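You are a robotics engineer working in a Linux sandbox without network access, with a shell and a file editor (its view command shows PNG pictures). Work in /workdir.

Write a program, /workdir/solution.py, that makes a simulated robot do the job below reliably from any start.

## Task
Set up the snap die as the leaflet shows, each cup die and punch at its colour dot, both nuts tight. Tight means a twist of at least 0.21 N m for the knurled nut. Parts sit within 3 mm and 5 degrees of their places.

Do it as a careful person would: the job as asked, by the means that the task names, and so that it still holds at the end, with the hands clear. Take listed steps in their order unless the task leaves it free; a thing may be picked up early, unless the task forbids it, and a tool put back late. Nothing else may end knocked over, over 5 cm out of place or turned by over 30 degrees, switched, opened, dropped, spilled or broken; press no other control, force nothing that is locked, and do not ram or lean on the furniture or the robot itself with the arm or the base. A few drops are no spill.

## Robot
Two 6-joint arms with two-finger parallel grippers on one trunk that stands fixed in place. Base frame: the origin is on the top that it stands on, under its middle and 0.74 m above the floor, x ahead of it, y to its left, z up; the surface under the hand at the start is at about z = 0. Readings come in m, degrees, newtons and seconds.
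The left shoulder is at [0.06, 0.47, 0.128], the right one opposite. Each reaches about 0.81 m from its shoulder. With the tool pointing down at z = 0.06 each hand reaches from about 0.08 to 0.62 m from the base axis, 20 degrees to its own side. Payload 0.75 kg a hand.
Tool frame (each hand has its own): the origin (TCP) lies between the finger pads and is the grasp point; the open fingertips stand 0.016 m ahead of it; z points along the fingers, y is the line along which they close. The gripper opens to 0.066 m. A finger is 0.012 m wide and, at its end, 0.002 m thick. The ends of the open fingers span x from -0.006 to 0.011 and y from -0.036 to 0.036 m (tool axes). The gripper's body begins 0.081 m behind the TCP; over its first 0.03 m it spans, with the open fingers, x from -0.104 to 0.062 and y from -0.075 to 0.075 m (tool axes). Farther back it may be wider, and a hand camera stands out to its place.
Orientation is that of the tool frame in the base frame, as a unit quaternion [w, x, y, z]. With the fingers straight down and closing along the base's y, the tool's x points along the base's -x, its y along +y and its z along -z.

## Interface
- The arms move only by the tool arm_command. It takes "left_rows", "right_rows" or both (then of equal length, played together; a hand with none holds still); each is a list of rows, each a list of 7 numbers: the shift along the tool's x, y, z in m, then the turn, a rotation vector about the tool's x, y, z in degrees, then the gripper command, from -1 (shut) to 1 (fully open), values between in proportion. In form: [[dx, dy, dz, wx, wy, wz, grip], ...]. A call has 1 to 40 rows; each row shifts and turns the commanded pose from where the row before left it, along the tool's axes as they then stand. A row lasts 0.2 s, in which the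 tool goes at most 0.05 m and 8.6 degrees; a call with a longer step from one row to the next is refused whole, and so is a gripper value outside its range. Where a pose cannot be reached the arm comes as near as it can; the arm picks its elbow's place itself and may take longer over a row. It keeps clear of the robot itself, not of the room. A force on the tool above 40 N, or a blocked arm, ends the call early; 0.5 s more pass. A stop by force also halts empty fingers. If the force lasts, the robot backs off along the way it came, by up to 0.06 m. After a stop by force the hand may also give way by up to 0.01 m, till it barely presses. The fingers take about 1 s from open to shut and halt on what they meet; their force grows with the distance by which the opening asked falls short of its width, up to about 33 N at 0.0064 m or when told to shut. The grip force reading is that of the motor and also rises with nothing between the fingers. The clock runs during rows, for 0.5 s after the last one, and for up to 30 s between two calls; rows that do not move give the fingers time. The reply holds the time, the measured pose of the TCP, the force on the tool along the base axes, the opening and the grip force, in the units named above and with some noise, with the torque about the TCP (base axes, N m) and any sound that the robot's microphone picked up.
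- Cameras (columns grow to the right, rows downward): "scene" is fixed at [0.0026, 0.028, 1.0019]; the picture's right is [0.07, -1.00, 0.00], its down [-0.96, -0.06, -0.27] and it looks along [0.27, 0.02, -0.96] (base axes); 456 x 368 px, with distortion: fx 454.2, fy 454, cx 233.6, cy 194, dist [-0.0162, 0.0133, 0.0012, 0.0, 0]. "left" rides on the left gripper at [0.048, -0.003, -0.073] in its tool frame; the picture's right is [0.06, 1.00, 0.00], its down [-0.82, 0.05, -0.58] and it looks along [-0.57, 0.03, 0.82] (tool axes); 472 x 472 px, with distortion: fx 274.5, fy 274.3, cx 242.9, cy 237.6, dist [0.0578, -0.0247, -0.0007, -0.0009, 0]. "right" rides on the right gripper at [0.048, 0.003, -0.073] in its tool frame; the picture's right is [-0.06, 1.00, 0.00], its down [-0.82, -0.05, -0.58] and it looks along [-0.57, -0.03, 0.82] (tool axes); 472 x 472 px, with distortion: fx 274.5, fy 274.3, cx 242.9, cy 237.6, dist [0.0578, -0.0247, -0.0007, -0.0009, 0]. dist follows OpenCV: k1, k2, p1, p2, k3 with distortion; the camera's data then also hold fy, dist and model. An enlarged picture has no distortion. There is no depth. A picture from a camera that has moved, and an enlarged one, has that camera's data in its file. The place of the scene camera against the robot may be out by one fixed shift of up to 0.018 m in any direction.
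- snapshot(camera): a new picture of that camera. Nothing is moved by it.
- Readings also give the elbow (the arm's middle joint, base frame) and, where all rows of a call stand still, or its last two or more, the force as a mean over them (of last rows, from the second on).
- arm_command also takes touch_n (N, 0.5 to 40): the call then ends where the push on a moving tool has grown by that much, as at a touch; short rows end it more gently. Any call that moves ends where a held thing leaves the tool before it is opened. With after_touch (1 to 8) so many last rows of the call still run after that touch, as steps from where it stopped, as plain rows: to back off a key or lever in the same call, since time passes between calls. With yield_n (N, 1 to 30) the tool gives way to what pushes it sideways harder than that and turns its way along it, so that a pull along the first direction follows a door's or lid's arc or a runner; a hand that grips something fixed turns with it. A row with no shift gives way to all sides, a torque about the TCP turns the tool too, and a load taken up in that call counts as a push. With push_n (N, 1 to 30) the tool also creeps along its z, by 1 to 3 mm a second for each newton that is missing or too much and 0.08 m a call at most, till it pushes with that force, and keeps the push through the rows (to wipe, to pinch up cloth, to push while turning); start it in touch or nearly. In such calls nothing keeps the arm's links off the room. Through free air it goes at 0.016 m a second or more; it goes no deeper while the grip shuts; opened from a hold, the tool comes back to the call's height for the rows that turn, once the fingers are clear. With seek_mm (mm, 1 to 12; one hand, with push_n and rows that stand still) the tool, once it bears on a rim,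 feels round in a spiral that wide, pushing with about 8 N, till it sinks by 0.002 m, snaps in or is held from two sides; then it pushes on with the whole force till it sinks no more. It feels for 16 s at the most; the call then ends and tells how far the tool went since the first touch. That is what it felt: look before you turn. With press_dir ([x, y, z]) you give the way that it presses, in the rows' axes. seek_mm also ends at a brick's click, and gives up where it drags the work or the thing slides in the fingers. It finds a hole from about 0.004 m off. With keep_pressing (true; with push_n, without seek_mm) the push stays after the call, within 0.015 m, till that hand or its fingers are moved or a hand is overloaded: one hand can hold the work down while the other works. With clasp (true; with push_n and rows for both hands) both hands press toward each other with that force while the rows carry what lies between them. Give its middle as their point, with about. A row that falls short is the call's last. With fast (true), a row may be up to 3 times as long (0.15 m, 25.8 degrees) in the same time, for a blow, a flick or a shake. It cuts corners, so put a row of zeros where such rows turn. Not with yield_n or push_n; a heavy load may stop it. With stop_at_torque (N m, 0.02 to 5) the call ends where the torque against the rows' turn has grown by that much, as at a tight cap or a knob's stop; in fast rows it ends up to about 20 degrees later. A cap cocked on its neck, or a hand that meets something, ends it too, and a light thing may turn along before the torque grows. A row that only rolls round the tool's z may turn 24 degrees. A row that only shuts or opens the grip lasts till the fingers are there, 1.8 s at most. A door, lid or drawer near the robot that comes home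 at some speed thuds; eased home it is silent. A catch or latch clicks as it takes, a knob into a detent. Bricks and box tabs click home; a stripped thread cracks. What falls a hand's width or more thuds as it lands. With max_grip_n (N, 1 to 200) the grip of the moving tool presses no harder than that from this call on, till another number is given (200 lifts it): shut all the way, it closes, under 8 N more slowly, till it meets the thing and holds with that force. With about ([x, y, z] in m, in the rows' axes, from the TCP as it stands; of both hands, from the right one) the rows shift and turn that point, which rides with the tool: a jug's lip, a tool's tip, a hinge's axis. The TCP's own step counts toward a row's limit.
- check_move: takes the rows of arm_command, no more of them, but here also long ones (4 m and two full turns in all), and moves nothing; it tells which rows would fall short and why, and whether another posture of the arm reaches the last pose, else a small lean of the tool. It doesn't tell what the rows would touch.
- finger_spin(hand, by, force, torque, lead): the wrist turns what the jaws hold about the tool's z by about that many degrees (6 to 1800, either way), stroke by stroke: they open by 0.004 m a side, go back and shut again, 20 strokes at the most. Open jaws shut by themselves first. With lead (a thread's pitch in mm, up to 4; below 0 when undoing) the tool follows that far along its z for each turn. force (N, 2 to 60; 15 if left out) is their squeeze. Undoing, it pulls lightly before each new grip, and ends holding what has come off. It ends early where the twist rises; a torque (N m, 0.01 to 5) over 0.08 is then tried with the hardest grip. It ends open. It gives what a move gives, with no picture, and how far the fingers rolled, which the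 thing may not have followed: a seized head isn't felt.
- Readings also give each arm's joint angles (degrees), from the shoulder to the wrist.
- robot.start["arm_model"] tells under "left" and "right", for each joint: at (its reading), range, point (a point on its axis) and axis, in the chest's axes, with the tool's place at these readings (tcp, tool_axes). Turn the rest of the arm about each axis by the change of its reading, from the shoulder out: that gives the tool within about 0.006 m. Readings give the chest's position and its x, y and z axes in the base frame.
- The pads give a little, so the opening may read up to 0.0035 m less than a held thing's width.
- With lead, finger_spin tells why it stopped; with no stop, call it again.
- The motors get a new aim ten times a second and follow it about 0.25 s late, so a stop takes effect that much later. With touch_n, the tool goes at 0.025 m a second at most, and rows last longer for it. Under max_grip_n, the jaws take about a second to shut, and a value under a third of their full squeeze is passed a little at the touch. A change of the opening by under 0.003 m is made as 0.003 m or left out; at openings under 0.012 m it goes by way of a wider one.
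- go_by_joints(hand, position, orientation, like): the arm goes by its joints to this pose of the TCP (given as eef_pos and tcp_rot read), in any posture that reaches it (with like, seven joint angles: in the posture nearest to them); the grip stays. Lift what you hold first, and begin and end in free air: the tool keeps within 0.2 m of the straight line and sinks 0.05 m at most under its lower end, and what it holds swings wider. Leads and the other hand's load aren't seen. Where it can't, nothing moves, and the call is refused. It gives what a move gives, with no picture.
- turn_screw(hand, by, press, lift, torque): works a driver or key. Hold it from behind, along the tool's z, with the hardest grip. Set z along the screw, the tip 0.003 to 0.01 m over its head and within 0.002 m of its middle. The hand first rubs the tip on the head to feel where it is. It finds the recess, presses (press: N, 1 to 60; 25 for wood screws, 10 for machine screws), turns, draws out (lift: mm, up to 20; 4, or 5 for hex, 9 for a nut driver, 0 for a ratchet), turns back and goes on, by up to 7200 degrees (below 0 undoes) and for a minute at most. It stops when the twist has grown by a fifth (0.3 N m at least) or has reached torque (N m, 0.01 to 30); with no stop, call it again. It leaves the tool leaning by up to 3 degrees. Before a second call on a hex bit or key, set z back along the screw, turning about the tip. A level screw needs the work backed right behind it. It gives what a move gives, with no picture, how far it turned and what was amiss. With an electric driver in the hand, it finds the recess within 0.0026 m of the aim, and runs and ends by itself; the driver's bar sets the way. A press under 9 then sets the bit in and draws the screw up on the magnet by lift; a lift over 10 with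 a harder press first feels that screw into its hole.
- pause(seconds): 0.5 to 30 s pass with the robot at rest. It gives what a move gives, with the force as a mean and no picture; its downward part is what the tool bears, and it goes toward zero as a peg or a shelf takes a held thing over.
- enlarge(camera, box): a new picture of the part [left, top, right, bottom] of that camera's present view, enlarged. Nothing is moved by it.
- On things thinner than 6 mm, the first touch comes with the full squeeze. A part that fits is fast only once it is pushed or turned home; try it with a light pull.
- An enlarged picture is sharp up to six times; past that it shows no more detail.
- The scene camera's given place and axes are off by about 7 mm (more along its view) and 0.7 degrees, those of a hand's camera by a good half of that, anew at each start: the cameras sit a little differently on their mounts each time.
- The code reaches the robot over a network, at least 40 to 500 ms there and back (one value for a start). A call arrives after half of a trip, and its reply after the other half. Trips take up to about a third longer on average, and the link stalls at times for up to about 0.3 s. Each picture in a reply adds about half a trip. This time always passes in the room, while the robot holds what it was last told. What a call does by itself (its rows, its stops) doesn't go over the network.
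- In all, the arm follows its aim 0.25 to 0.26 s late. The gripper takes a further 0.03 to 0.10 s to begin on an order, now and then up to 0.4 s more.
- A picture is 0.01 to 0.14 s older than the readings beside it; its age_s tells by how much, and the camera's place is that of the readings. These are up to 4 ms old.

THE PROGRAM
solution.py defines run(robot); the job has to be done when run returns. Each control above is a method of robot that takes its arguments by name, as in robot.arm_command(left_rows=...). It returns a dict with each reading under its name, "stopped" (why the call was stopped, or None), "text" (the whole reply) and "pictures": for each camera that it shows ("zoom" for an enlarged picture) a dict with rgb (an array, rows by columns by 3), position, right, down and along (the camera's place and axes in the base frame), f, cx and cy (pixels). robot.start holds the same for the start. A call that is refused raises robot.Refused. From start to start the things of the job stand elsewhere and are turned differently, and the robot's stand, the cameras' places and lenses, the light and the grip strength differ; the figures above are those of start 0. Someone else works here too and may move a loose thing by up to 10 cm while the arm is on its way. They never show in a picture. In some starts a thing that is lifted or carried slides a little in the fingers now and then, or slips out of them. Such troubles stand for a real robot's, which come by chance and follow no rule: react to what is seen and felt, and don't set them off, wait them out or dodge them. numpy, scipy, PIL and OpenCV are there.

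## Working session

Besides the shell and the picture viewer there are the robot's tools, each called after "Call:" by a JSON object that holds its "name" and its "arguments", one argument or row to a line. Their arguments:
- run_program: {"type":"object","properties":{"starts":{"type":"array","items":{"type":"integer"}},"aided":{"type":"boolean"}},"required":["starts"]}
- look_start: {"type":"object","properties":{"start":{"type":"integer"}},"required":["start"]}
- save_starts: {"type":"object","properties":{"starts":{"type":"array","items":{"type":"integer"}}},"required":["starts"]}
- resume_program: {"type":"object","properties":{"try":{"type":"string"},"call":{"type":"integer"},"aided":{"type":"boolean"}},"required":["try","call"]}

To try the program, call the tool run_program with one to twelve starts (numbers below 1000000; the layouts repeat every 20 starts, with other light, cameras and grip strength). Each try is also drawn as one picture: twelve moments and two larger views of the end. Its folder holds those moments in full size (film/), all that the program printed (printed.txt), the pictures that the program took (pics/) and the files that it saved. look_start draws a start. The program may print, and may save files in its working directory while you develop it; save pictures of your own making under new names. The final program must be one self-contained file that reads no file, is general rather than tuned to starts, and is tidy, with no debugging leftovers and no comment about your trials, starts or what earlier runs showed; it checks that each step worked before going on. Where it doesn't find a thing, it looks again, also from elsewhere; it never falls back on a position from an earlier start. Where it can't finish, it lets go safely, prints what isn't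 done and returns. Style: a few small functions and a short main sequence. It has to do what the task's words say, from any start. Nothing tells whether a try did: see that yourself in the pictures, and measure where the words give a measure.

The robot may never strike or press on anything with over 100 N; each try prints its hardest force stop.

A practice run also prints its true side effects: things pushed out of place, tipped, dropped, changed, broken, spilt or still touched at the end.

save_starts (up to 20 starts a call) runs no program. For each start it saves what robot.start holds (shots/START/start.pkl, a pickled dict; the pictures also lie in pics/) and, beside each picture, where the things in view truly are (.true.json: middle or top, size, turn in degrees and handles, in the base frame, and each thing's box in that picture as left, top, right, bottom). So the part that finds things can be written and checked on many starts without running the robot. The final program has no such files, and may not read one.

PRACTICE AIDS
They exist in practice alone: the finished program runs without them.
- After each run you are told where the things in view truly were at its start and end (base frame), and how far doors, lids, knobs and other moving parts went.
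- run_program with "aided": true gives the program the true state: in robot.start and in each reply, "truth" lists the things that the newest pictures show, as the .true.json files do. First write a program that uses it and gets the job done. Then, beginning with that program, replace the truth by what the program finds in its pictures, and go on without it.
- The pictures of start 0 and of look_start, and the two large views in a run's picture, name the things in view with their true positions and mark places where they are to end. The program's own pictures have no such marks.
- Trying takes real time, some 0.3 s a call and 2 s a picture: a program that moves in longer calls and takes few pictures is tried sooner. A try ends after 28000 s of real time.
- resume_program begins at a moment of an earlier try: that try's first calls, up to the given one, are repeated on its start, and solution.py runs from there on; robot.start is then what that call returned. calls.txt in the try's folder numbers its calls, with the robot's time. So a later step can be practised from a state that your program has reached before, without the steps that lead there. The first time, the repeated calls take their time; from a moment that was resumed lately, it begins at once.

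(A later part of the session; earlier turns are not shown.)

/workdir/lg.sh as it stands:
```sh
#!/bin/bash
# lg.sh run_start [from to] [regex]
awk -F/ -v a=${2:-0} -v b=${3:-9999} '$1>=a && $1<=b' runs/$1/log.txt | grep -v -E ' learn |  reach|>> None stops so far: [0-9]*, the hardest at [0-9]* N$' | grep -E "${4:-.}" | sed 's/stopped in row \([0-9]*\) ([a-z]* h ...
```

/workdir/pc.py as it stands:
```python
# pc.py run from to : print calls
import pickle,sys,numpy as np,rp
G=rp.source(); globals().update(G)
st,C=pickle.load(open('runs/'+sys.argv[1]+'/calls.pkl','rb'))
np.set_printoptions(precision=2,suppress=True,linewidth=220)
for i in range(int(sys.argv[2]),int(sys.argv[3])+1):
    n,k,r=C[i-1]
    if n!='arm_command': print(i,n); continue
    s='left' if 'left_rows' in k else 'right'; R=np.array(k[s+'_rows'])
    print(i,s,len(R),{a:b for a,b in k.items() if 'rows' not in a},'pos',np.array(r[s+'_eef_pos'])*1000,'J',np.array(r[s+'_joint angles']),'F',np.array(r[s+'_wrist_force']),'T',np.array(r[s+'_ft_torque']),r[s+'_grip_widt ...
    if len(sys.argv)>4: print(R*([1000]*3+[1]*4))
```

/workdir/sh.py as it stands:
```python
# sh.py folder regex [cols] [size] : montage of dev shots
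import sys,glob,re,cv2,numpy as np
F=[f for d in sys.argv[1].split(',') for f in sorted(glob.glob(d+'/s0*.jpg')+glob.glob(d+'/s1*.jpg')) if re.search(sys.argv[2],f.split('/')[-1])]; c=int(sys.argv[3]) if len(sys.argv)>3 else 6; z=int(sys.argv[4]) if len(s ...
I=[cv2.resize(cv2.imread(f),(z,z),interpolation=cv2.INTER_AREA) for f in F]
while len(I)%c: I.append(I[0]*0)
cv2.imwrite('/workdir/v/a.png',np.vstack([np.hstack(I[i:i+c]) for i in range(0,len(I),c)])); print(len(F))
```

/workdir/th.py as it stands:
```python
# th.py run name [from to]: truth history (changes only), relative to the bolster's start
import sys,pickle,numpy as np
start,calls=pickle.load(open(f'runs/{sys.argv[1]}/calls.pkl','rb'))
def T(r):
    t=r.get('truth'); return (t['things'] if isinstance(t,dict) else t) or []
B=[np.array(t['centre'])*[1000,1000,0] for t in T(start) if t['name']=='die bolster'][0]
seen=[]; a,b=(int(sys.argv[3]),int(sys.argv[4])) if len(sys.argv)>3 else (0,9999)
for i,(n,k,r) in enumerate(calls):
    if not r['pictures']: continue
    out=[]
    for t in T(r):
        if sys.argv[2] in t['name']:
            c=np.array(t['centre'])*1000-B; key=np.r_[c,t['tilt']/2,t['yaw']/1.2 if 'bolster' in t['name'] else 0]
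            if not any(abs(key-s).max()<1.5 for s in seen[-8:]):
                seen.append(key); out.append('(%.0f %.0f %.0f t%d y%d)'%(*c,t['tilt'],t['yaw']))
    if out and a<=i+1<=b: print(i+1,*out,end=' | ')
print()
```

Call:
{"name": "run_program", "arguments": {
  "starts": [40,42,43,45,46,48,49,51,54,55,56,58],
  "aided": true
}}

```text
start 40: the program ran to its end; ended at 1230 s after 486 calls; force stops 0; side effects: none; picture: runs/023_start40/film.png
truly, at the start (base frame, m): cup die middle [0.196, 0.284, 0.022], turned 152.0 degrees; snap punch middle [0.438, -0.299, 0.034], turned -167.0 degrees; cup die middle [0.192, 0.234, 0.022], turned -62.0 degrees; snap punch middle [0.464, -0.149, 0.034], turned 179.0 degrees; cup die middle [0.219, 0.358, 0.022], turned 162.0 degrees; snap punch middle [0.33, -0.186, 0.034], turned 68.0 degrees; die spring middle [0.273, 0.184, 0.032], turned 10.0 degrees; die spring middle [0.359, 0.191, 0.032], turned -164.0 degrees; edge guide middle [0.165, -0.066, 0.013], turned -61.0 degrees; punch plate middle [0.417, 0.151, 0.023], turned 82.0 degrees; knurled nut middle [0.285, -0.125, 0.016], turned -90.0 degrees; knurled nut middle [0.251, -0.219, 0.016], turned -54.0 degrees; die bolster middle [0.315, 0.055, 0.057], turned -90.0 degrees; snap die kit board middle [0.345, 0.055, 0.025], turned -90.0 degrees; snap die leaflet middle [0.612, 0.055, 0.133], turned -90.0 degrees
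truly, at the end (base frame, m): cup die middle [0.304, 0.088, 0.033], turned 144.0 degrees; snap punch middle [0.463, -0.28, 0.018], turned -108.0 degrees; cup die middle [0.304, 0.054, 0.033], turned -36.0 degrees; snap punch middle [0.304, 0.055, 0.079], turned -171.0 degrees; cup die middle [0.303, 0.02, 0.033], turned 144.0 degrees; snap punch middle [0.303, 0.02, 0.079], turned 86.0 degrees; die spring middle [0.304, -0.031, 0.054], turned -16.0 degrees; die spring middle [0.304, 0.14, 0.054], turned -169.0 degrees; edge guide middle [0.341, 0.054, 0.038], turned -90.0 degrees; punch plate middle [0.304, 0.054, 0.084], turned 90.0 degrees; knurled nut middle [0.28, -0.126, 0.016], turned -90.0 degrees; knurled nut middle [0.246, -0.22, 0.016], turned -55.0 degrees; orange t-shirt middle [0.351, -0.468, 0.038], its own corners (two of the hem, then the upper outer ends) [[0.359, -0.548, 0.006], [0.347, -0.477, 0.005], [0.449, -0.419, 0.005], [0.275, -0.523, 0.005]], the middle of its top edge [0.375, -0.381, 0.012], 20% lying open; pressing basket middle [0.36, -0.472, 0.05], turned 0.0 degrees; snap die kit board middle [0.342, 0.054, 0.025], turned -91.0 degrees; die bolster middle [0.312, 0.054, 0.057], turned -91.0 degrees
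edge guide: the fingers met something
red punch: it did not go in
red punch: the arm was stopped on its way
red punch: the arm was stopped on its way
red punch: the arm was stopped on its way
red punch: the arm was stopped on its way
red punch: the arm was stopped on its way
red punch: the arm was stopped on its way
red punch: the arm was stopped on its way
red punch: the arm was stopped on its way
red punch: the arm was stopped on its way
red punch: the arm was stopped on its way
red punch: the arm was stopped on its way
Stopped: the red punch could not be put in its place.
right arm: the arm was stopped on its way
right arm: the arm was stopped on its way
Not in place: red punch, nut, nut.

start 42: the program ran to its end; ended at 1218 s after 558 calls; force stops 0; side effects: none; picture: runs/023_start42/film.png
truly, at the start (base frame, m): cup die middle [0.198, 0.194, 0.022], turned -7.0 degrees; snap punch middle [0.303, -0.357, 0.034], turned -45.0 degrees; cup die middle [0.244, 0.155, 0.022], turned -93.0 degrees; snap punch middle [0.415, -0.182, 0.034], turned 154.0 degrees; cup die middle [0.169, 0.245, 0.013], turned 119.0 degrees; snap punch middle [0.362, -0.246, 0.035], turned -23.0 degrees; die spring middle [0.354, 0.374, 0.032], turned -58.0 degrees; die spring middle [0.332, 0.205, 0.032], turned 102.0 degrees; edge guide middle [0.125, 0.05, 0.007], turned 110.0 degrees; punch plate middle [0.474, 0.088, 0.022], turned -97.0 degrees; knurled nut middle [0.226, -0.142, 0.016], turned 43.0 degrees; knurled nut middle [0.188, -0.222, 0.016], turned -98.0 degrees; die bolster middle [0.315, 0.005, 0.057], turned -90.0 degrees; snap die kit board middle [0.345, 0.005, 0.025], turned -90.0 degrees; snap die leaflet middle [0.62, 0.075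, 0.133], turned -90.0 degrees
truly, at the end (base frame, m): cup die middle [0.307, 0.039, 0.033], turned -35.0 degrees; snap punch middle [0.307, 0.04, 0.079], turned 77.0 degrees; cup die middle [0.307, 0.005, 0.033], turned -51.0 degrees; snap punch middle [0.307, 0.006, 0.079], turned -171.0 degrees; cup die middle [0.307, -0.029, 0.033], turned 37.0 degrees; snap punch middle [0.307, -0.028, 0.079], turned 14.0 degrees; die spring middle [0.308, 0.09, 0.053], turned -65.0 degrees; die spring middle [0.307, -0.08, 0.053], turned 133.0 degrees; edge guide middle [0.344, 0.005, 0.038], turned 90.0 degrees; punch plate middle [0.307, 0.005, 0.084], turned -90.0 degrees; knurled nut middle [0.307, 0.09, 0.099], turned -48.0 degrees; knurled nut middle [0.307, -0.08, 0.099], turned -124.0 degrees; orange t-shirt middle [0.351, -0.518, 0.038], its own corners (two of the hem, then the upper outer ends) [[0.359, -0.598, 0.006], [0.347, -0.527, 0.005], [0.449, -0.469, 0.005], [0.275, -0.573, 0.005]], the middle of its top edge [0.375, -0.431, 0.012], 20% lying open; pressing basket middle [0.36, -0.522, 0.05], turned 0.0 degrees; die bolster middle [0.315, 0.005, 0.057], turned -90.0 degrees; snap die kit board middle [0.345, 0.005, 0.025], turned -90.0 degrees
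The snap die is set up.

start 43: the program ran to its end; ended at 442 s after 134 calls; force stops 0; side effects: none; picture: runs/023_start43/film.png
truly, at the start (base frame, m): cup die middle [0.206, 0.211, 0.022], turned 34.0 degrees; snap punch middle [0.389, -0.411, 0.034], turned -62.0 degrees; cup die middle [0.258, 0.099, 0.022], turned -124.0 degrees; snap punch middle [0.381, -0.207, 0.034], turned -113.0 degrees; cup die middle [0.227, 0.263, 0.022], turned -138.0 degrees; snap punch middle [0.422, -0.283, 0.034], turned 95.0 degrees; die spring middle [0.452, 0.327, 0.032], turned -19.0 degrees; die spring middle [0.315, 0.24, 0.032], turned 9.0 degrees; edge guide middle [0.197, 0.015, 0.016], turned 176.0 degrees; punch plate middle [0.456, 0.045, 0.023], turned 78.0 degrees; knurled nut middle [0.217, -0.22, 0.016], turned 26.0 degrees; die bolster middle [0.315, -0.045, 0.057], turned -90.0 degrees; snap die kit board middle [0.345, -0.045, 0.025], turned -90.0 degrees; snap die leaflet middle [0.617, -0.071, 0.133], turned -91.0 degrees
truly, at the end (base frame, m): cup die middle [0.307, -0.011, 0.033], turned -65.0 degrees; snap punch middle [0.389, -0.411, 0.034], turned -62.0 degrees; cup die middle [0.05, 0.024, 0.01], turned -146.0 degrees; snap punch middle [0.381, -0.207, 0.034], turned -113.0 degrees; cup die middle [0.307, -0.079, 0.033], turned 110.0 degrees; snap punch middle [0.422, -0.283, 0.034], turned 95.0 degrees; die spring middle [0.452, 0.327, 0.032], turned -19.0 degrees; die spring middle [0.315, 0.24, 0.032], turned 9.0 degrees; edge guide middle [0.197, 0.015, 0.016], turned 176.0 degrees; punch plate middle [0.456, 0.045, 0.023], turned 78.0 degrees; knurled nut middle [0.217, -0.22, 0.016], turned 26.0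 degrees; knurled nut middle [0.232, -0.335, 0.016], turned 50.0 degrees; orange t-shirt middle [0.351, -0.568, 0.038], its own corners (two of the hem, then the upper outer ends) [[0.359, -0.648, 0.006], [0.347, -0.577, 0.005], [0.449, -0.519, 0.005], [0.275, -0.623, 0.005]], the middle of its top edge [0.375, -0.481, 0.012], 20% lying open; pressing basket middle [0.36, -0.572, 0.05], turned 0.0 degrees; die bolster middle [0.315, -0.045, 0.057], turned -90.0 degrees; snap die kit board middle [0.345, -0.045, 0.025], turned -90.0 degrees
yellow cup die: it is not where it was
yellow cup die: it slipped out of the fingers
yellow cup die: the arm was stopped on its way
yellow cup die: the arm was stopped on its way
yellow cup die: the arm was stopped on its way
yellow cup die: the arm was stopped on its way
yellow cup die: the arm was stopped on its way
yellow cup die: the arm was stopped on its way
yellow cup die: the arm was stopped on its way
yellow cup die: the arm was stopped on its way
yellow cup die: the arm was stopped on its way
Stopped: the yellow cup die could not be put in its place.
Not in place: punch plate, edge guide, spring, spring, red punch, yellow punch, green punch, nut, nut, yellow cup die.

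start 45: the program ran to its end; ended at 966 s after 446 calls; force stops 0; side effects: none; picture: runs/023_start45/film.png
truly, at the start (base frame, m): cup die middle [0.28, 0.26, 0.022], turned 145.0 degrees; snap punch middle [0.419, -0.396, 0.034], turned 169.0 degrees; cup die middle [0.215, 0.129, 0.022], turned 96.0 degrees; snap punch middle [0.317, -0.242, 0.034], turned -40.0 degrees; cup die middle [0.281, 0.313, 0.022], turned -147.0 degrees; die spring middle [0.46, 0.302, 0.032], turned -9.0 degrees; die spring middle [0.357, 0.189, 0.032], turned -104.0 degrees; edge guide middle [0.155, -0.137, 0.007], turned -89.0 degrees; punch plate middle [0.453, -0.117, 0.024], turned -79.0 degrees; knurled nut middle [0.247, -0.225, 0.016], turned -74.0 degrees; knurled nut middle [0.266, -0.325, 0.016], turned -157.0 degrees; die bolster middle [0.315, -0.045, 0.057], turned -90.0 degrees; snap die kit board middle [0.345, -0.045, 0.025], turned -90.0 degrees; snap die leaflet middle [0.612, -0.045, 0.133], turned -90.0 degrees
truly, at the end (base frame, m): cup die middle [0.307, -0.011, 0.033], turned 156.0 degrees; snap punch middle [0.306, -0.011, 0.079], turned 147.0 degrees; cup die middle [0.306, -0.045, 0.033], turned 50.0 degrees; snap punch middle [0.306, -0.045, 0.079], turned -50.0 degrees; cup die middle [0.307, -0.079, 0.033], turned -82.0 degrees; snap punch middle [0.306, -0.079, 0.079], turned -9.0 degrees; die spring middle [0.307, 0.04, 0.053], turned -18.0 degrees; edge guide middle [0.343, -0.045, 0.038], turned -90.0 degrees; punch plate middle [0.307, -0.045, 0.084], turned -90.0 degrees; knurled nut middle [0.307, 0.04, 0.099], turned -176.0 degrees; knurled nut middle [0.307, -0.13, 0.099], turned 137.0 degrees;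 orange t-shirt middle [0.351, -0.568, 0.038], its own corners (two of the hem, then the upper outer ends) [[0.359, -0.648, 0.006], [0.347, -0.577, 0.005], [0.449, -0.519, 0.005], [0.275, -0.623, 0.005]], the middle of its top edge [0.375, -0.481, 0.012], 20% lying open; pressing basket middle [0.36, -0.572, 0.05], turned 0.0 degrees; die bolster middle [0.315, -0.045, 0.057], turned -90.0 degrees; snap die kit board middle [0.345, -0.045, 0.025], turned -90.0 degrees
The snap die is set up.

start 46: the program ran to its end; ended at 639 s after 231 calls; force stops 0; side effects: none; picture: runs/023_start46/film.png
truly, at the start (base frame, m): cup die middle [0.285, 0.18, 0.024], turned -90.0 degrees; snap punch middle [0.312, -0.338, 0.034], turned 119.0 degrees; cup die middle [0.175, 0.165, 0.013], turned -43.0 degrees; snap punch middle [0.323, -0.221, 0.034], turned -179.0 degrees; cup die middle [0.255, 0.224, 0.022], turned 83.0 degrees; die spring middle [0.473, 0.278, 0.032], turned 90.0 degrees; die spring middle [0.379, 0.051, 0.032], turned -95.0 degrees; edge guide middle [0.172, 0.009, 0.013], turned -119.0 degrees; punch plate middle [0.435, -0.045, 0.025], turned -90.0 degrees; knurled nut middle [0.255, -0.246, 0.016], turned 31.0 degrees; knurled nut middle [0.285, -0.295, 0.016], turned -90.0 degrees; die bolster middle [0.315, -0.045, 0.057], turned -90.0 degrees; snap die kit board middle [0.345, -0.045, 0.025], turned -90.0 degrees; snap die leaflet middle [0.62, -0.066, 0.133], turned -89.0 degrees
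truly, at the end (base frame, m): cup die middle [0.309, -0.013, 0.041], turned 12.0 degrees; snap punch middle [0.312, -0.338, 0.034], turned 119.0 degrees; cup die middle [0.302, -0.044, 0.033], turned -77.0 degrees; snap punch middle [0.323, -0.221, 0.034], turned -179.0 degrees; cup die middle [0.06, 0.014, 0.01], turned 131.0 degrees; snap punch middle [0.456, -0.307, 0.034], turned -73.0 degrees; die spring middle [0.304, 0.042, 0.054], turned 102.0 degrees; die spring middle [0.298, -0.129, 0.054], turned -97.0 degrees; edge guide middle [0.339, -0.045, 0.038], turned -92.0 degrees; punch plate middle [0.435, -0.045, 0.025], turned -90.0 degrees; knurled nut middle [0.255, -0.246, 0.016], turned 31.0 degrees; knurled nut middle [0.285, -0.295, 0.016], turned -90.0 degrees; orange t-shirt middle [0.351, -0.568, 0.038], its own corners (two of the hem, then the upper outer ends) [[0.359, -0.648, 0.006], [0.347, -0.577, 0.005], [0.449, -0.519, 0.005], [0.275, -0.623, 0.005]], the middle of its top edge [0.375, -0.481, 0.012], 20% lying open; pressing basket middle [0.36, -0.572, 0.05], turned 0.0 degrees; die bolster middle [0.31, -0.044, 0.057], turned -92.0 degrees; snap die kit board middle [0.345, -0.045, 0.025], turned -90.0 degrees
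spring: the fingers met something
green cup die: it is not where it was
green cup die: it is not where it was
green cup die: the arm was stopped on its way
green cup die: the arm was stopped on its way
green cup die: the arm was stopped on its way
green cup die: the arm was stopped on its way
green cup die: the arm was stopped on its way
green cup die: the arm was stopped on its way
green cup die: the arm was stopped on its way
green cup die: the arm was stopped on its way
green cup die: the arm was stopped on its way
green cup die: the arm was stopped on its way
Stopped: the green cup die could not be put in its place.
Not in place: punch plate, red punch, yellow punch, green punch, nut, nut, green cup die, red cup die.

start 48: the program ran to its end; ended at 1502 s after 655 calls; force stops 0; side effects: none; picture: runs/023_start48/film.png
truly, at the start (base frame, m): cup die middle [0.178, 0.252, 0.013], turned 93.0 degrees; snap punch middle [0.419, -0.327, 0.034], turned -112.0 degrees; cup die middle [0.146, 0.168, 0.013], turned 52.0 degrees; snap punch middle [0.384, -0.116, 0.034], turned -166.0 degrees; cup die middle [0.282, 0.366, 0.022], turned 156.0 degrees; snap punch middle [0.347, -0.291, 0.034], turned 128.0 degrees; die spring middle [0.342, 0.332, 0.032], turned -77.0 degrees; die spring middle [0.34, 0.276, 0.032], turned 155.0 degrees; edge guide middle [0.169, -0.008, 0.007], turned -88.0 degrees; punch plate middle [0.464, -0.051, 0.024], turned 88.0 degrees; knurled nut middle [0.212, -0.17, 0.016], turned -23.0 degrees; knurled nut middle [0.292, -0.28, 0.016], turned -76.0 degrees; die bolster middle [0.315, 0.005, 0.057], turned -90.0 degrees; snap die kit board middle [0.345, 0.005, 0.025], turned -90.0 degrees; snap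 die leaflet middle [0.623, 0.034, 0.133], turned -90.0 degrees
truly, at the end (base frame, m): cup die middle [0.307, 0.039, 0.033], turned 73.0 degrees; snap punch middle [0.307, 0.038, 0.079], turned 175.0 degrees; cup die middle [0.307, 0.005, 0.033], turned 168.0 degrees; snap punch middle [0.307, 0.005, 0.079], turned -137.0 degrees; cup die middle [0.307, -0.029, 0.033], turned -136.0 degrees; snap punch middle [0.307, -0.029, 0.079], turned 175.0 degrees; die spring middle [0.308, 0.09, 0.053], turned -77.0 degrees; die spring middle [0.307, -0.08, 0.053], turned -159.0 degrees; edge guide middle [0.344, 0.005, 0.038], turned -90.0 degrees; punch plate middle [0.307, 0.005, 0.084], turned 90.0 degrees; knurled nut middle [0.308, 0.09, 0.099], turned -136.0 degrees; knurled nut middle [0.307, -0.08, 0.099], turned -152.0 degrees; orange t-shirt middle [0.351, -0.518, 0.038], its own corners (two of the hem, then the upper outer ends) [[0.359, -0.598, 0.006], [0.347, -0.527, 0.005], [0.449, -0.469, 0.005], [0.275, -0.573, 0.005]], the middle of its top edge [0.375, -0.431, 0.012], 20% lying open; pressing basket middle [0.36, -0.522, 0.05], turned 0.0 degrees; die bolster middle [0.315, 0.005, 0.057], turned -90.0 degrees; snap die kit board middle [0.345, 0.005, 0.025], turned -90.0 degrees
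punch plate: the fingers met something
punch plate: the arm was stopped on its way
nut: it is not under the hand
nut: it is not where it was
Stopped: a part does not stay in its place.
Not in place: nut.

start 49: the program ran to its end; ended at 1121 s after 526 calls; force stops 0; side effects: none; picture: runs/023_start49/film.png
truly, at the start (base frame, m): cup die middle [0.23, 0.223, 0.022], turned 101.0 degrees; snap punch middle [0.314, -0.347, 0.034], turned -25.0 degrees; cup die middle [0.262, 0.145, 0.022], turned -99.0 degrees; snap punch middle [0.417, -0.208, 0.034], turned -61.0 degrees; cup die middle [0.237, 0.305, 0.022], turned -30.0 degrees; snap punch middle [0.426, -0.318, 0.034], turned -12.0 degrees; die spring middle [0.401, 0.296, 0.032], turned -69.0 degrees; die spring middle [0.391, 0.128, 0.032], turned -124.0 degrees; edge guide middle [0.132, -0.046, 0.007], turned 110.0 degrees; punch plate middle [0.435, -0.045, 0.025], turned -90.0 degrees; knurled nut middle [0.213, -0.214, 0.016], turned -107.0 degrees; knurled nut middle [0.26, -0.306, 0.016], turned -100.0 degrees; die bolster middle [0.315, -0.045, 0.057], turned -90.0 degrees; snap die kit board middle [0.345, -0.045, 0.025], turned -90.0 degrees; snap die leaflet middle [0.618, -0.025, 0.133], turned -88.0 degrees
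truly, at the end (base frame, m): cup die middle [0.305, -0.011, 0.033], turned 43.0 degrees; snap punch middle [0.305, -0.011, 0.079], turned 36.0 degrees; cup die middle [0.305, -0.045, 0.033], turned -14.0 degrees; snap punch middle [0.305, -0.046, 0.079], turned -54.0 degrees; cup die middle [0.305, -0.079, 0.033], turned -161.0 degrees; snap punch middle [0.306, -0.079, 0.079], turned -2.0 degrees; die spring middle [0.303, 0.04, 0.053], turned -75.0 degrees; die spring middle [0.306, -0.13, 0.053], turned 168.0 degrees; edge guide middle [0.342, -0.044, 0.038], turned 91.0 degrees; punch plate middle [0.305, -0.045, 0.084], turned -89.0 degrees; knurled nut middle [0.304, 0.04, 0.099], turned 147.0 degrees; knurled nut middle [0.306, -0.13, 0.099], turned -178.0 degrees; orange t-shirt middle [0.351, -0.568, 0.038], its own corners (two of the hem, then the upper outer ends) [[0.359, -0.648, 0.006], [0.347, -0.577, 0.005], [0.449, -0.519, 0.005], [0.275, -0.623, 0.005]], the middle of its top edge [0.375, -0.481, 0.012], 20% lying open; pressing basket middle [0.36, -0.572, 0.05], turned 0.0 degrees; die bolster middle [0.313, -0.045, 0.057], turned -89.0 degrees; snap die kit board middle [0.345, -0.045, 0.025], turned -90.0 degrees
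yellow cup die: it does not sit right
The snap die is set up.

start 51: the program ran to its end; ended at 978 s after 468 calls; force stops 0; side effects: none; picture: runs/023_start51/film.png
truly, at the start (base frame, m): cup die middle [0.168, 0.185, 0.013], turned 131.0 degrees; snap punch middle [0.383, -0.402, 0.034], turned 23.0 degrees; cup die middle [0.278, 0.098, 0.022], turned -33.0 degrees; snap punch middle [0.328, -0.179, 0.034], turned -25.0 degrees; cup die middle [0.219, 0.254, 0.022], turned 65.0 degrees; snap punch middle [0.364, -0.32, 0.036], turned 139.0 degrees; die spring middle [0.339, 0.305, 0.032], turned 41.0 degrees; die spring middle [0.406, 0.203, 0.032], turned 16.0 degrees; edge guide middle [0.23, -0.243, 0.016], turned -99.0 degrees; punch plate middle [0.456, -0.18, 0.022], turned -84.0 degrees; knurled nut middle [0.175, -0.241, 0.011], turned -47.0 degrees; knurled nut middle [0.293, -0.337, 0.016], turned 59.0 degrees; die bolster middle [0.315, -0.045, 0.057], turned -90.0 degrees; snap die kit board middle [0.345, -0.045, 0.025], turned -90.0 degrees; snap die leaflet middle [0.612, -0.045, 0.133], turned -90.0 degrees
truly, at the end (base frame, m): cup die middle [0.307, -0.011, 0.033], turned 71.0 degrees; snap punch middle [0.306, -0.012, 0.079], turned 10.0 degrees; cup die middle [0.307, -0.045, 0.033], turned 0.0 degrees; snap punch middle [0.306, -0.045, 0.079], turned -14.0 degrees; cup die middle [0.307, -0.079, 0.033], turned -45.0 degrees; snap punch middle [0.306, -0.08, 0.079], turned 147.0 degrees; die spring middle [0.307, 0.04, 0.053], turned 30.0 degrees; die spring middle [0.306, -0.13, 0.053], turned 20.0 degrees; edge guide middle [0.344, -0.045, 0.038], turned -90.0 degrees; punch plate middle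 [0.306, -0.046, 0.084], turned -90.0 degrees; knurled nut middle [0.307, 0.04, 0.099], turned 139.0 degrees; knurled nut middle [0.307, -0.13, 0.099], turned -14.0 degrees; orange t-shirt middle [0.351, -0.568, 0.038], its own corners (two of the hem, then the upper outer ends) [[0.359, -0.648, 0.006], [0.347, -0.577, 0.005], [0.449, -0.519, 0.005], [0.275, -0.623, 0.005]], the middle of its top edge [0.375, -0.481, 0.012], 20% lying open; pressing basket middle [0.36, -0.572, 0.05], turned 0.0 degrees; die bolster middle [0.315, -0.045, 0.057], turned -90.0 degrees; snap die kit board middle [0.345, -0.045, 0.025], turned -90.0 degrees
The snap die is set up.

start 54: the program ran to its end; ended at 2969 s after 982 calls; force stops 0; side effects: none; picture: runs/023_start54/film.png
truly, at the start (base frame, m): cup die middle [0.239, 0.22, 0.022], turned -115.0 degrees; snap punch middle [0.343, -0.335, 0.034], turned 20.0 degrees; cup die middle [0.141, 0.104, 0.013], turned 44.0 degrees; snap punch middle [0.436, -0.183, 0.034], turned -71.0 degrees; snap punch middle [0.44, -0.267, 0.034], turned -150.0 degrees; die spring middle [0.477, 0.25, 0.032], turned -153.0 degrees; die spring middle [0.329, 0.175, 0.032], turned -76.0 degrees; edge guide middle [0.111, -0.095, 0.007], turned -114.0 degrees; punch plate middle [0.435, -0.045, 0.025], turned -90.0 degrees; knurled nut middle [0.284, -0.244, 0.016], turned 139.0 degrees; knurled nut middle [0.285, -0.295, 0.016], turned -90.0 degrees; die bolster middle [0.315, -0.045, 0.057], turned -90.0 degrees; snap die kit board middle [0.345, -0.045, 0.025], turned -90.0 degrees; snap die leaflet middle [0.612, -0.045, 0.133], turned -90.0 degrees
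truly, at the end (base frame, m): cup die middle [0.307, -0.011, 0.033], turned 177.0 degrees; snap punch middle [0.343, -0.335, 0.034], turned 20.0 degrees; cup die middle [0.307, -0.045, 0.033], turned 15.0 degrees; snap punch middle [0.436, -0.183, 0.034], turned -71.0 degrees; cup die middle [0.249, 0.301, 0.022], turned 28.0 degrees; snap punch middle [0.44, -0.267, 0.034], turned -150.0 degrees; die spring middle [0.329, 0.175, 0.032], turned -76.0 degrees; edge guide middle [0.111, -0.095, 0.007], turned -114.0 degrees; punch plate middle [0.435, -0.045, 0.025], turned -90.0 degrees; knurled nut middle [0.284, -0.244, 0.016], turned 139.0 degrees; knurled nut middle [0.285, -0.295, 0.016], turned -90.0 degrees; orange t-shirt middle [0.351, -0.568, 0.038], its own corners (two of the hem, then the upper outer ends) [[0.359, -0.648, 0.006], [0.347, -0.577, 0.005], [0.449, -0.519, 0.005], [0.275, -0.623, 0.005]], the middle of its top edge [0.375, -0.481, 0.012], 20% lying open; pressing basket middle [0.36, -0.572, 0.05], turned 0.0 degrees; die bolster middle [0.315, -0.045, 0.057], turned -90.0 degrees; snap die kit board middle [0.345, -0.045, 0.025], turned -90.0 degrees
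green cup die: it was not found
green cup die: it was not found
green cup die: it was not found
green cup die: it was not found
green cup die: it was not found
green cup die: it was not found
green cup die: it was not found
green cup die: it was not found
green cup die: it was not found
green cup die: it was not found
green cup die: it was not found
green cup die: it was not found
Stopped: the green cup die could not be put in its place.
Not in place: punch plate, edge guide, spring, spring, red punch, yellow punch, green punch, nut, nut, green cup die.

start 55: the program ran to its end; ended at 1025 s after 478 calls; force stops 0; side effects: none; picture: runs/023_start55/film.png
truly, at the start (base frame, m): cup die middle [0.285, 0.18, 0.024], turned -90.0 degrees; snap punch middle [0.352, -0.334, 0.034], turned -19.0 degrees; cup die middle [0.218, 0.151, 0.022], turned 169.0 degrees; snap punch middle [0.41, -0.137, 0.034], turned -86.0 degrees; cup die middle [0.253, 0.323, 0.022], turned -62.0 degrees; snap punch middle [0.439, -0.285, 0.034], turned -72.0 degrees; die spring middle [0.436, 0.268, 0.032], turned -109.0 degrees; die spring middle [0.349, 0.145, 0.032], turned 65.0 degrees; edge guide middle [0.204, -0.113, 0.016], turned 144.0 degrees; punch plate middle [0.474, 0.042, 0.021], turned -88.0 degrees; knurled nut middle [0.263, -0.19, 0.016], turned -24.0 degrees; knurled nut middle [0.236, -0.24, 0.016], turned -167.0 degrees; die bolster middle [0.315, -0.045, 0.057], turned -90.0 degrees; snap die kit board middle [0.345, -0.045, 0.025], turned -90.0 degrees; snap die leaflet middle [0.612, -0.045, 0.133], turned -90.0 degrees
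truly, at the end (base frame, m): cup die middle [0.307, -0.011, 0.033], turned -70.0 degrees; snap punch middle [0.307, -0.011, 0.079], turned 47.0 degrees; cup die middle [0.307, -0.044, 0.033], turned 164.0 degrees; snap punch middle [0.307, -0.044, 0.079], turned -77.0 degrees; cup die middle [0.307, -0.079, 0.033], turned 17.0 degrees; snap punch middle [0.307, -0.079, 0.079], turned -74.0 degrees; die spring middle [0.308, 0.04, 0.053], turned -119.0 degrees; die spring middle [0.307, -0.13, 0.053], turned 39.0 degrees; edge guide middle [0.344, -0.045, 0.038], turned 90.0 degrees; punch plate middle [0.307, -0.045, 0.084], turned -90.0 degrees; knurled nut middle [0.307, 0.04, 0.099], turned -89.0 degrees; knurled nut middle [0.307, -0.13, 0.099], turned 154.0 degrees; orange t-shirt middle [0.351, -0.568, 0.038], its own corners (two of the hem, then the upper outer ends) [[0.359, -0.648, 0.006], [0.348, -0.576, 0.005], [0.449, -0.519, 0.005], [0.275, -0.623, 0.005]], the middle of its top edge [0.375, -0.48, 0.012], 20% lying open; pressing basket middle [0.36, -0.572, 0.05], turned 0.0 degrees; die bolster middle [0.315, -0.045, 0.057], turned -90.0 degrees; snap die kit board middle [0.345, -0.045, 0.025], turned -90.0 degrees
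The snap die is set up.

start 56: the program ran to its end; ended at 2114 s after 804 calls; force stops 0; side effects: none; picture: runs/023_start56/film.png
truly, at the start (base frame, m): cup die middle [0.255, 0.135, 0.022], turned -99.0 degrees; snap punch middle [0.332, -0.419, 0.034], turned 94.0 degrees; cup die middle [0.189, 0.107, 0.022], turned -71.0 degrees; snap punch middle [0.42, -0.229, 0.034], turned -33.0 degrees; cup die middle [0.228, 0.265, 0.022], turned -84.0 degrees; snap punch middle [0.359, -0.327, 0.034], turned 147.0 degrees; die spring middle [0.348, 0.282, 0.032], turned -139.0 degrees; die spring middle [0.325, 0.131, 0.032], turned 169.0 degrees; edge guide middle [0.179, 0.013, 0.014], turned -74.0 degrees; punch plate middle [0.439, 0.003, 0.024], turned -100.0 degrees; knurled nut middle [0.214, -0.216, 0.016], turned 139.0 degrees; knurled nut middle [0.218, -0.271, 0.016], turned 27.0 degrees; die bolster middle [0.315, -0.045, 0.057], turned -90.0 degrees; snap die kit board middle [0.345, -0.045, 0.025], turned -90.0 degrees; snap die leaflet middle [0.62, -0.03, 0.133], turned -89.0 degrees
truly, at the end (base frame, m): cup die middle [0.307, -0.013, 0.033], turned -139.0 degrees; snap punch middle [0.306, -0.012, 0.079], turned -98.0 degrees; cup die middle [0.306, -0.047, 0.033], turned -106.0 degrees; snap punch middle [0.306, -0.046, 0.079], turned -35.0 degrees; cup die middle [0.31, -0.084, 0.039], turned 74.0 degrees; snap punch middle [0.306, -0.08, 0.079], turned -80.0 degrees; die spring middle [0.307, 0.038, 0.053], turned -125.0 degrees; die spring middle [0.306, -0.131, 0.053], turned -177.0 degrees; edge guide middle [0.343, -0.047, 0.038], turned -90.0 degrees; punch plate middle [0.306, -0.046, 0.084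], turned -90.0 degrees; knurled nut middle [0.307, 0.039, 0.099], turned 1.0 degrees; knurled nut middle [0.306, -0.131, 0.099], turned -47.0 degrees; orange t-shirt middle [0.351, -0.568, 0.038], its own corners (two of the hem, then the upper outer ends) [[0.359, -0.648, 0.006], [0.347, -0.577, 0.005], [0.449, -0.519, 0.005], [0.275, -0.623, 0.005]], the middle of its top edge [0.375, -0.481, 0.012], 20% lying open; pressing basket middle [0.36, -0.572, 0.05], turned 0.0 degrees; die bolster middle [0.314, -0.046, 0.057], turned -90.0 degrees; snap die kit board middle [0.345, -0.045, 0.025], turned -90.0 degrees
green cup die: it was not found
green cup die: it was not found
green cup die: it was not found
green punch: it slipped out of the fingers
Stopped: a part does not stay in its place.
Not in place: green cup die, nut.

start 58: the program ran to its end; ended at 1464 s after 626 calls; force stops 0; side effects: none; picture: runs/023_start58/film.png
truly, at the start (base frame, m): snap punch middle [0.313, -0.362, 0.034], turned -99.0 degrees; snap punch middle [0.333, -0.244, 0.034], turned 68.0 degrees; cup die middle [0.296, 0.303, 0.022], turned -138.0 degrees; snap punch middle [0.339, -0.305, 0.034], turned 176.0 degrees; die spring middle [0.487, 0.227, 0.032], turned -167.0 degrees; die spring middle [0.394, 0.118, 0.032], turned 149.0 degrees; edge guide middle [0.183, -0.044, 0.016], turned 151.0 degrees; punch plate middle [0.442, -0.131, 0.024], turned 100.0 degrees; knurled nut middle [0.158, -0.241, 0.007], turned 147.0 degrees; knurled nut middle [0.242, -0.321, 0.016], turned 3.0 degrees; die bolster middle [0.315, -0.045, 0.057], turned -90.0 degrees; snap die kit board middle [0.345, -0.045, 0.025], turned -90.0 degrees; snap die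 leaflet middle [0.621, -0.072, 0.133], turned -90.0 degrees
truly, at the end (base frame, m): cup die middle [0.307, -0.011, 0.033], turned 91.0 degrees; snap punch middle [0.307, -0.012, 0.079], turned -150.0 degrees; cup die middle [0.307, -0.045, 0.033], turned -37.0 degrees; snap punch middle [0.307, -0.046, 0.079], turned 85.0 degrees; cup die middle [0.307, -0.079, 0.033], turned -85.0 degrees; snap punch middle [0.307, -0.08, 0.079], turned 179.0 degrees; die spring middle [0.307, 0.039, 0.053], turned -146.0 degrees; die spring middle [0.306, -0.13, 0.053], turned 95.0 degrees; edge guide middle [0.343, -0.045, 0.038], turned 90.0 degrees; punch plate middle [0.307, -0.045, 0.084], turned 90.0 degrees; knurled nut middle [0.307, 0.04, 0.099], turned 4.0 degrees; knurled nut middle [0.307, -0.13, 0.099], turned -31.0 degrees; orange t-shirt middle [0.351, -0.568, 0.038], its own corners (two of the hem, then the upper outer ends) [[0.359, -0.648, 0.006], [0.347, -0.577, 0.005], [0.449, -0.519, 0.005], [0.275, -0.623, 0.005]], the middle of its top edge [0.375, -0.481, 0.012], 20% lying open; pressing basket middle [0.36, -0.572, 0.05], turned 0.0 degrees; die bolster middle [0.315, -0.045, 0.057], turned -90.0 degrees; snap die kit board middle [0.345, -0.045, 0.025], turned -90.0 degrees
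Stopped: a part does not stay in its place.
Not in place: nut, nut.
```

```bash
cd /workdir; W=175 ./lg.sh 023_start40 300 420 '.' | awk '!/ die /' | head -75
```

```text
300/690 inhand 0.70 23.87 [-0.9 0 0.5 -0.1 -0.8 0]
300/690 lineup [-2.3 0.4 -11.7 -0.3 0.9 0.8] E(-0.6 0.3 -0.4) t1:0
302/693 inhand 0.61 18.74 [-0.6 0 0.3 0 -0.6 0]
302/693 lineup [0.2 -0.2 -1.7 0.2 0.2 0.2] E(-0.9 -0.4 -0.3) t0:0
303/696 lower True [-9.2 33.2 97.8] [1.0 4.5 1.6]
305/699 inhand 0.60 18.29 [-0.7 0 0.3 0 -0.7 0]
305/699 lineup [-0.9 1.4 -8.9 -0.2 0.2 0.5] E(-0.7 0 -0.3) t0:0
310/709 inhand 0.57 16.07 [-0.6 0 0.3 0 -0.7 0]
310/709 lineup [-0.2 0.6 1.6 0.1 0 0.1] E(-0.3 0.1 0) t0:1
311/712 lower True [-9.2 32.0 100.8] [-2.7 -7.1 -4.2]
313/716 inhand 0.63 20.35 [-0.8 0 0.4 -0.1 -0.5 0]
313/716 lineup [-1.8 1.8 -6.0 -0.3 0.1 0.1] E(-1.0 -0.4 0.1) t0:0
318/726 inhand 0.58 17.19 [-0.8 0 0.3 -0.1 -0.2 0]
318/726 lineup [0.8 0.6 0.9 0.2 -0.3 0.1] E(-0.4 -0.1 -0.7) t0:0
319/728 lower True [-9.8 32.1 94.8] [-1.0 -1.1 -1.5]
321/732 inhand 0.66 21.88 [-0.9 0 0.4 0 -0.7 0]
321/732 lineup [-0.1 2.7 -12.3 -1.1 0.5 0.5] E(-0.8 0.3 -0.4) t1:1
326/742 inhand 0.57 16.57 [-0.7 0 0.3 0 -0.4 0]
326/742 lineup [1.0 0.9 -1.8 0.3 0 0] E(-0.6 -0.4 -0.5) t0:0
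328/746 inhand 0.60 18.39 [-0.8 0 0.3 0 -0.5 0]
328/746 lineup [0 0.1 -2.2 -0.1 0 0] E(-0.8 0.1 0.1) t0:0
329/749 lower True [-8.7 32.0 105.0] [-3.7 -7.8 -3.1]
331/752 inhand 0.59 17.46 [-0.7 0 0.3 -0.1 -0.7 0]
331/752 lineup [-0.3 4.0 -5.2 -1.0 0.1 0.5] E(-0.5 0.2 0) t1:1
336/763 inhand 0.61 18.29 [-0.4 0 0 0.1 0.7 0]
336/763 lineup [1.4 3.8 5.5 1.6 -0.6 0.1] E(-0.9 -0.3 -0.3) t2:3
340/771 inhand 0.60 17.38 [-0.2 0 -0.1 0.2 1.0 0]
340/771 lineup [0.5 0.3 0.3 0.5 -0.1 -0.2] E(-1.1 -0.4 -0.7) t1:1
341/774 lower True [-9.9 34.2 91.0] [-1.0 -2.3 -1.3]
343/778 inhand 0.68 23.70 [-1.0 0 0.2 -0.1 -0.9 0]
343/778 lineup [0.1 2.6 -15.2 -2.7 0.9 0.2] E(-0.1 -0.3 -0.2) t3:2
348/788 inhand 0.58 17.22 [-0.9 -0.1 0.2 -0.2 -0.8 0]
348/788 lineup [0.9 5.0 5.6 0.8 -0.3 0.2] E(-0.5 0 -0.5) t1:1
354/802 inhand 0.59 17.69 [-0.7 0 0.1 0 -0.7 0]
354/802 lineup [0.1 1.0 3.4 0.7 0.2 0.2] E(-0.4 -0.5 -0.8) t1:1
357/807 inhand 0.61 19.61 [-1.0 0 0.2 0.1 -0.7 0]
357/807 lineup [-0.8 0.3 1.5 0.2 -0.2 0.1] E(-1.0 0.3 -0.6) t0:1
358/810 lower True [-7.6 34.2 99.3] [0.5 0.7 0.8]
360/813 inhand 0.63 16.32 [-0.9 0 0.1 -0.3 -3.7 0]
360/813 lineup [1.9 5.5 -8.8 -3.2 1.3 0.4] E(-1.0 -0.4 -0.6) t3:3
365/824 inhand 0.61 14.99 [-1.0 0 0.1 -0.1 -3.5 0]
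365/824 lineup [3.8 11.6 6.0 0.9 -0.3 -0.2] E(-0.4 0.4 -0.5) t1:2
371/838 inhand 0.46 8.73 [-0.4 0 -2.6 0.2 -0.3 0]
371/838 lineup [6.4 15.4 5.2 4.6 -2.0 0.1] E(-1.6 -0.8 0.4) t5:3
377/851 inhand 0.61 15.79 [0 -0.1 -5.3 -0.2 19.6 0]
377/851 lineup [8.0 16.0 4.6 18.5 -10.8 0.2] E(0 1.1 -1.3) t21:25
383/868 lower True [17.1 83.9 91.3] [0.2 1.1 1.8]
385/872 inhand 0.82 20.60 [3.3 0 -5.3 0 22.9 0]
385/872 lineup [-7.8 -20.1 -20.1 0.7 -0.8 0.1] E(-0.8 0.4 0.4) t1:5
390/883 inhand 0.80 19.69 [3.7 0 -5.1 0 22.8 0]
390/883 lineup [-7.7 -19.1 -24.9 -3.3 1.4 0.2] E(-0.3 0 -0.4) t4:1
395/894 inhand 0.72 17.00 [2.6 -0.1 -4.9 0 22.6 0]
395/894 lineup [-4.6 -10.8 -14.1 -2.0 0.8 -0.2] E(-0.1 0.9 -0.9) t2:2
400/905 inhand 0.76 18.57 [3.0 -0.1 -5.2 0 22.7 0]
400/905 lineup [0.2 -1.9 -1.6 -0.2 -0.2 0.4] E(-0.5 0.8 0) t0:4
405/917 lower True [-4.0 40.9 83.8] [0.2 -0.1 3.0]
406/919 lower True [-3.3 41.6 83.5] [-0.5 -3.1 3.1]
408/922 inhand 0.70 17.05 [4.1 0 -6.0 -0.2 28.1 0]
408/922 lineup [8.1 8.1 -21.2 4.5 -3.1 -0.3] E(0 0.6 -0.5) t5:12
414/935 inhand 0.45 5.94 [1.5 -0.1 -5.2 -0.1 26.1 0]
414/935 lineup [-2.2 -4.3 0.4 -1.6 1.1 -0.2] E(2.2 3.5 -0.5) t2:7
419/946 inhand 0.56 11.12 [2.6 0 -5.5 -0.1 26.7 0]
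419/946 lineup [0.5 2.4 2.9 0.9 -0.4 -0.3] E(1.5 2.2 -0.1) t1:9
```

```bash
cd /workdir && W=175 ./lg.sh 023_start40 280 300 '.'; W=175 ./lg.sh 023_start40 420 490 '.' | awk '!/ die /' | head -24;  python pc.py 023_start40 306 311; python th.py 023_start40 'snap punch' 240 310; python sh.py runs/023_start40 's0(302|310|318|336|365)_' 5 330
```

```text
281/648 inhand 0.72 23.34 [-0.9 0 0.4 -0.2 -0.8 0]
281/648 die 0.73 119.45 [-0.2 -0.2 0.3 0 0 0.1]
281/648 lineup [-1.7 0 -11.1 -0.5 0.7 -0.1] E(0.2 -0.4 -0.6) t1:0
284/654 inhand 0.71 22.98 [-0.8 0 0.3 -0.3 -0.7 0]
284/654 die 0.71 97.61 [-0.5 0 0 0 0 0.1]
284/654 lineup [0.2 0.9 0.8 0.3 -0.1 -0.2] E(-0.6 0.2 -0.8) t0:1
285/657 lower False [-8.6 -34.7 60.1] [0.6 1.1 1.2]
289/662 die 0.69 140.53 [-0.3 -0.2 0.1 0 0 0]
289/662 seated 0.73 0.83 [-0.1 -0.1 -0.2 0.5 -0.3 0] E(-0.4 0.8 -0.9) t0:0
289/662 == red punch [124.8 -354.7 51.8]
291/670 inspect 0.87 0.81 E(0.2 -0.3 -0.2) t0:0
291/670 move right True 1.71 [121.4 -354.0 65.0] [-0.4 0 -0.9] [-9.2 32.2 114.2] [-0.4 0 -0.9]
293/676 track 0.79 E(0.8 -0.7 -0.3) t0:0
295/680 grasp [0 -1.0 -2.2 0 -0.1 -0.3]
298/683 lifted 20.60 [20.0 0 53.6]
300/690 inhand 0.70 23.87 [-0.9 0 0.5 -0.1 -0.8 0]
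300/690 die 0.64 81.77 [-0.4 -0.2 -0.1 0 0 0.3]
300/690 lineup [-2.3 0.4 -11.7 -0.3 0.9 0.8] E(-0.6 0.3 -0.4) t1:0
422/952 inhand 0.69 16.33 [4.3 0 -5.5 -0.2 28.8 0]
422/952 lineup [1.6 2.9 -2.1 1.7 -1.1 -0.1] E(-0.4 0.2 -0.5) t2:8
426/962 lower True [-5.2 37.8 80.6] [-0.4 -2.4 -1.1]
427/963 lower True [-4.2 38.5 80.5] [-2.1 -7.0 2.0]
429/966 inhand 0.57 11.03 [4.6 -0.1 -5.8 -0.1 28.3 0]
429/966 lineup [13.0 -1.1 -15.8 -1.4 -0.8 -2.0] E(0.3 1.5 0.7) t2:8
434/977 inhand 0.56 11.01 [4.1 -0.1 -5.8 0.1 28.1 0]
434/977 lineup [6.5 -2.7 0.7 -0.2 -0.8 -1.9] E(0.6 1.6 0) t1:9
439/987 inhand 0.48 7.29 [3.0 -0.1 -5.8 -0.3 26.2 -0.1]
439/987 lineup [0.5 -2.7 1.6 -1.9 0.1 -0.2] E(1.3 2.9 0.2) t2:9
442/993 inhand 0.48 7.74 [2.1 -0.1 -5.5 0 27.2 0]
442/993 lineup [-0.1 0.7 -0.4 0.6 -0.4 -0.3] E(2.1 3.8 -0.7) t1:10
443/996 lower True [-3.7 41.1 82.8] [-0.5 -0.9 3.6]
444/997 lower True [-2.4 42.0 82.9] [-0.4 -2.4 3.6]
446/1000 inhand 0.57 11.13 [2.3 -0.1 -5.2 -0.2 31.5 -0.1]
446/1000 lineup [5.2 5.1 -15.2 2.9 -2.7 -0.4] E(1.6 3.1 -1.0) t4:11
452/1014 inhand 0.51 9.55 [0.5 -0.2 -4.9 0.2 30.7 0.1]
452/1014 lineup [-2.3 -2.6 -0.7 -0.7 0.7 -0.5] E(4.2 5.6 -1.2) t1:7
457/1024 inhand 0.49 8.63 [0.5 -0.2 -4.8 0.2 30.5 0.1]
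457/1024 lineup [-0.8 -2.2 -0.9 -0.3 0.3 -0.1] E(3.5 4.3 -0.7) t0:8
459/1027 inhand 0.49 8.56 [0.4 -0.2 -4.8 0.2 30.6 0.1]
459/1027 lineup [-0.1 -0.7 -0.5 -0.2 0.1 -0.2] E(3.9 4.7 -0.7) t0:8
460/1030 lower True [-1.7 43.3 89.8] [1.5 1.3 2.4]
462/1037 inhand 0.43 3.47 [2.3 -0.1 -5.4 -0.5 23.5 -0.2]
306 right 9 {} pos [311.7  80.5 152.3] J [66.7 40.1  0.  46.  -3.9 74.4  6.3] F [-0.7 -2.9  0.6] T [-0.07  0.06  0.02] 0.0206 
307 right 9 {} pos [311.   81.7 158.1] J [66.7 39.9  0.  45.3 -3.9 74.6  6.9] F [0.8 2.2 0.5] T [-0.13  0.06 -0.02] 0.0206 
308 right 9 {} pos [312.1  80.8 155.5] J [66.7 40.   0.  45.6 -4.  74.5  6.8] F [0.8 1.  2.1] T [-0.13  0.08  0.03] 0.0206 
309 right 9 {} pos [311.7  81.3 153.6] J [66.7 40.2  0.  45.4 -3.9 74.6  6.8] F [-1.9 -3.6 -0.8] T [ 0.03 -0.01  0.01] 0.0206 
310 snapshot
311 right 9 {'touch_n': 8} pos [310.7  79.9 158.4] J [66.8 39.4  0.  46.1 -4.2 74.4  7. ] F [-2.7 -7.1 -4.2] T [ 0.09 -0.01  0.01] 0.0206 stopped in row 3 (right hand): the force on the tool changed by as much as was asked; the commanded pose now lies on the row's line, as far along as the tool got
263 (-5 1 136 t0 y-167) | 266 (-8 -1 122 t1 y-167) | 271 (-8 1 79 t0 y-170) | 281 (-7 -34 134 t0 y89) | 284 (-8 -35 122 t1 y89) | 289 (-8 -35 79 t0 y87) | 291 (123 -354 34 t0 y-167) | 300 (-6 33 134 t0 y-96) | 302 (-8 34 124 t0 y-95) | 305 (-7 32 131 t0 y-96) | 310 (-8 33 121 t1 y-95) (-8 0 79 t0 y-170) | 
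10
```

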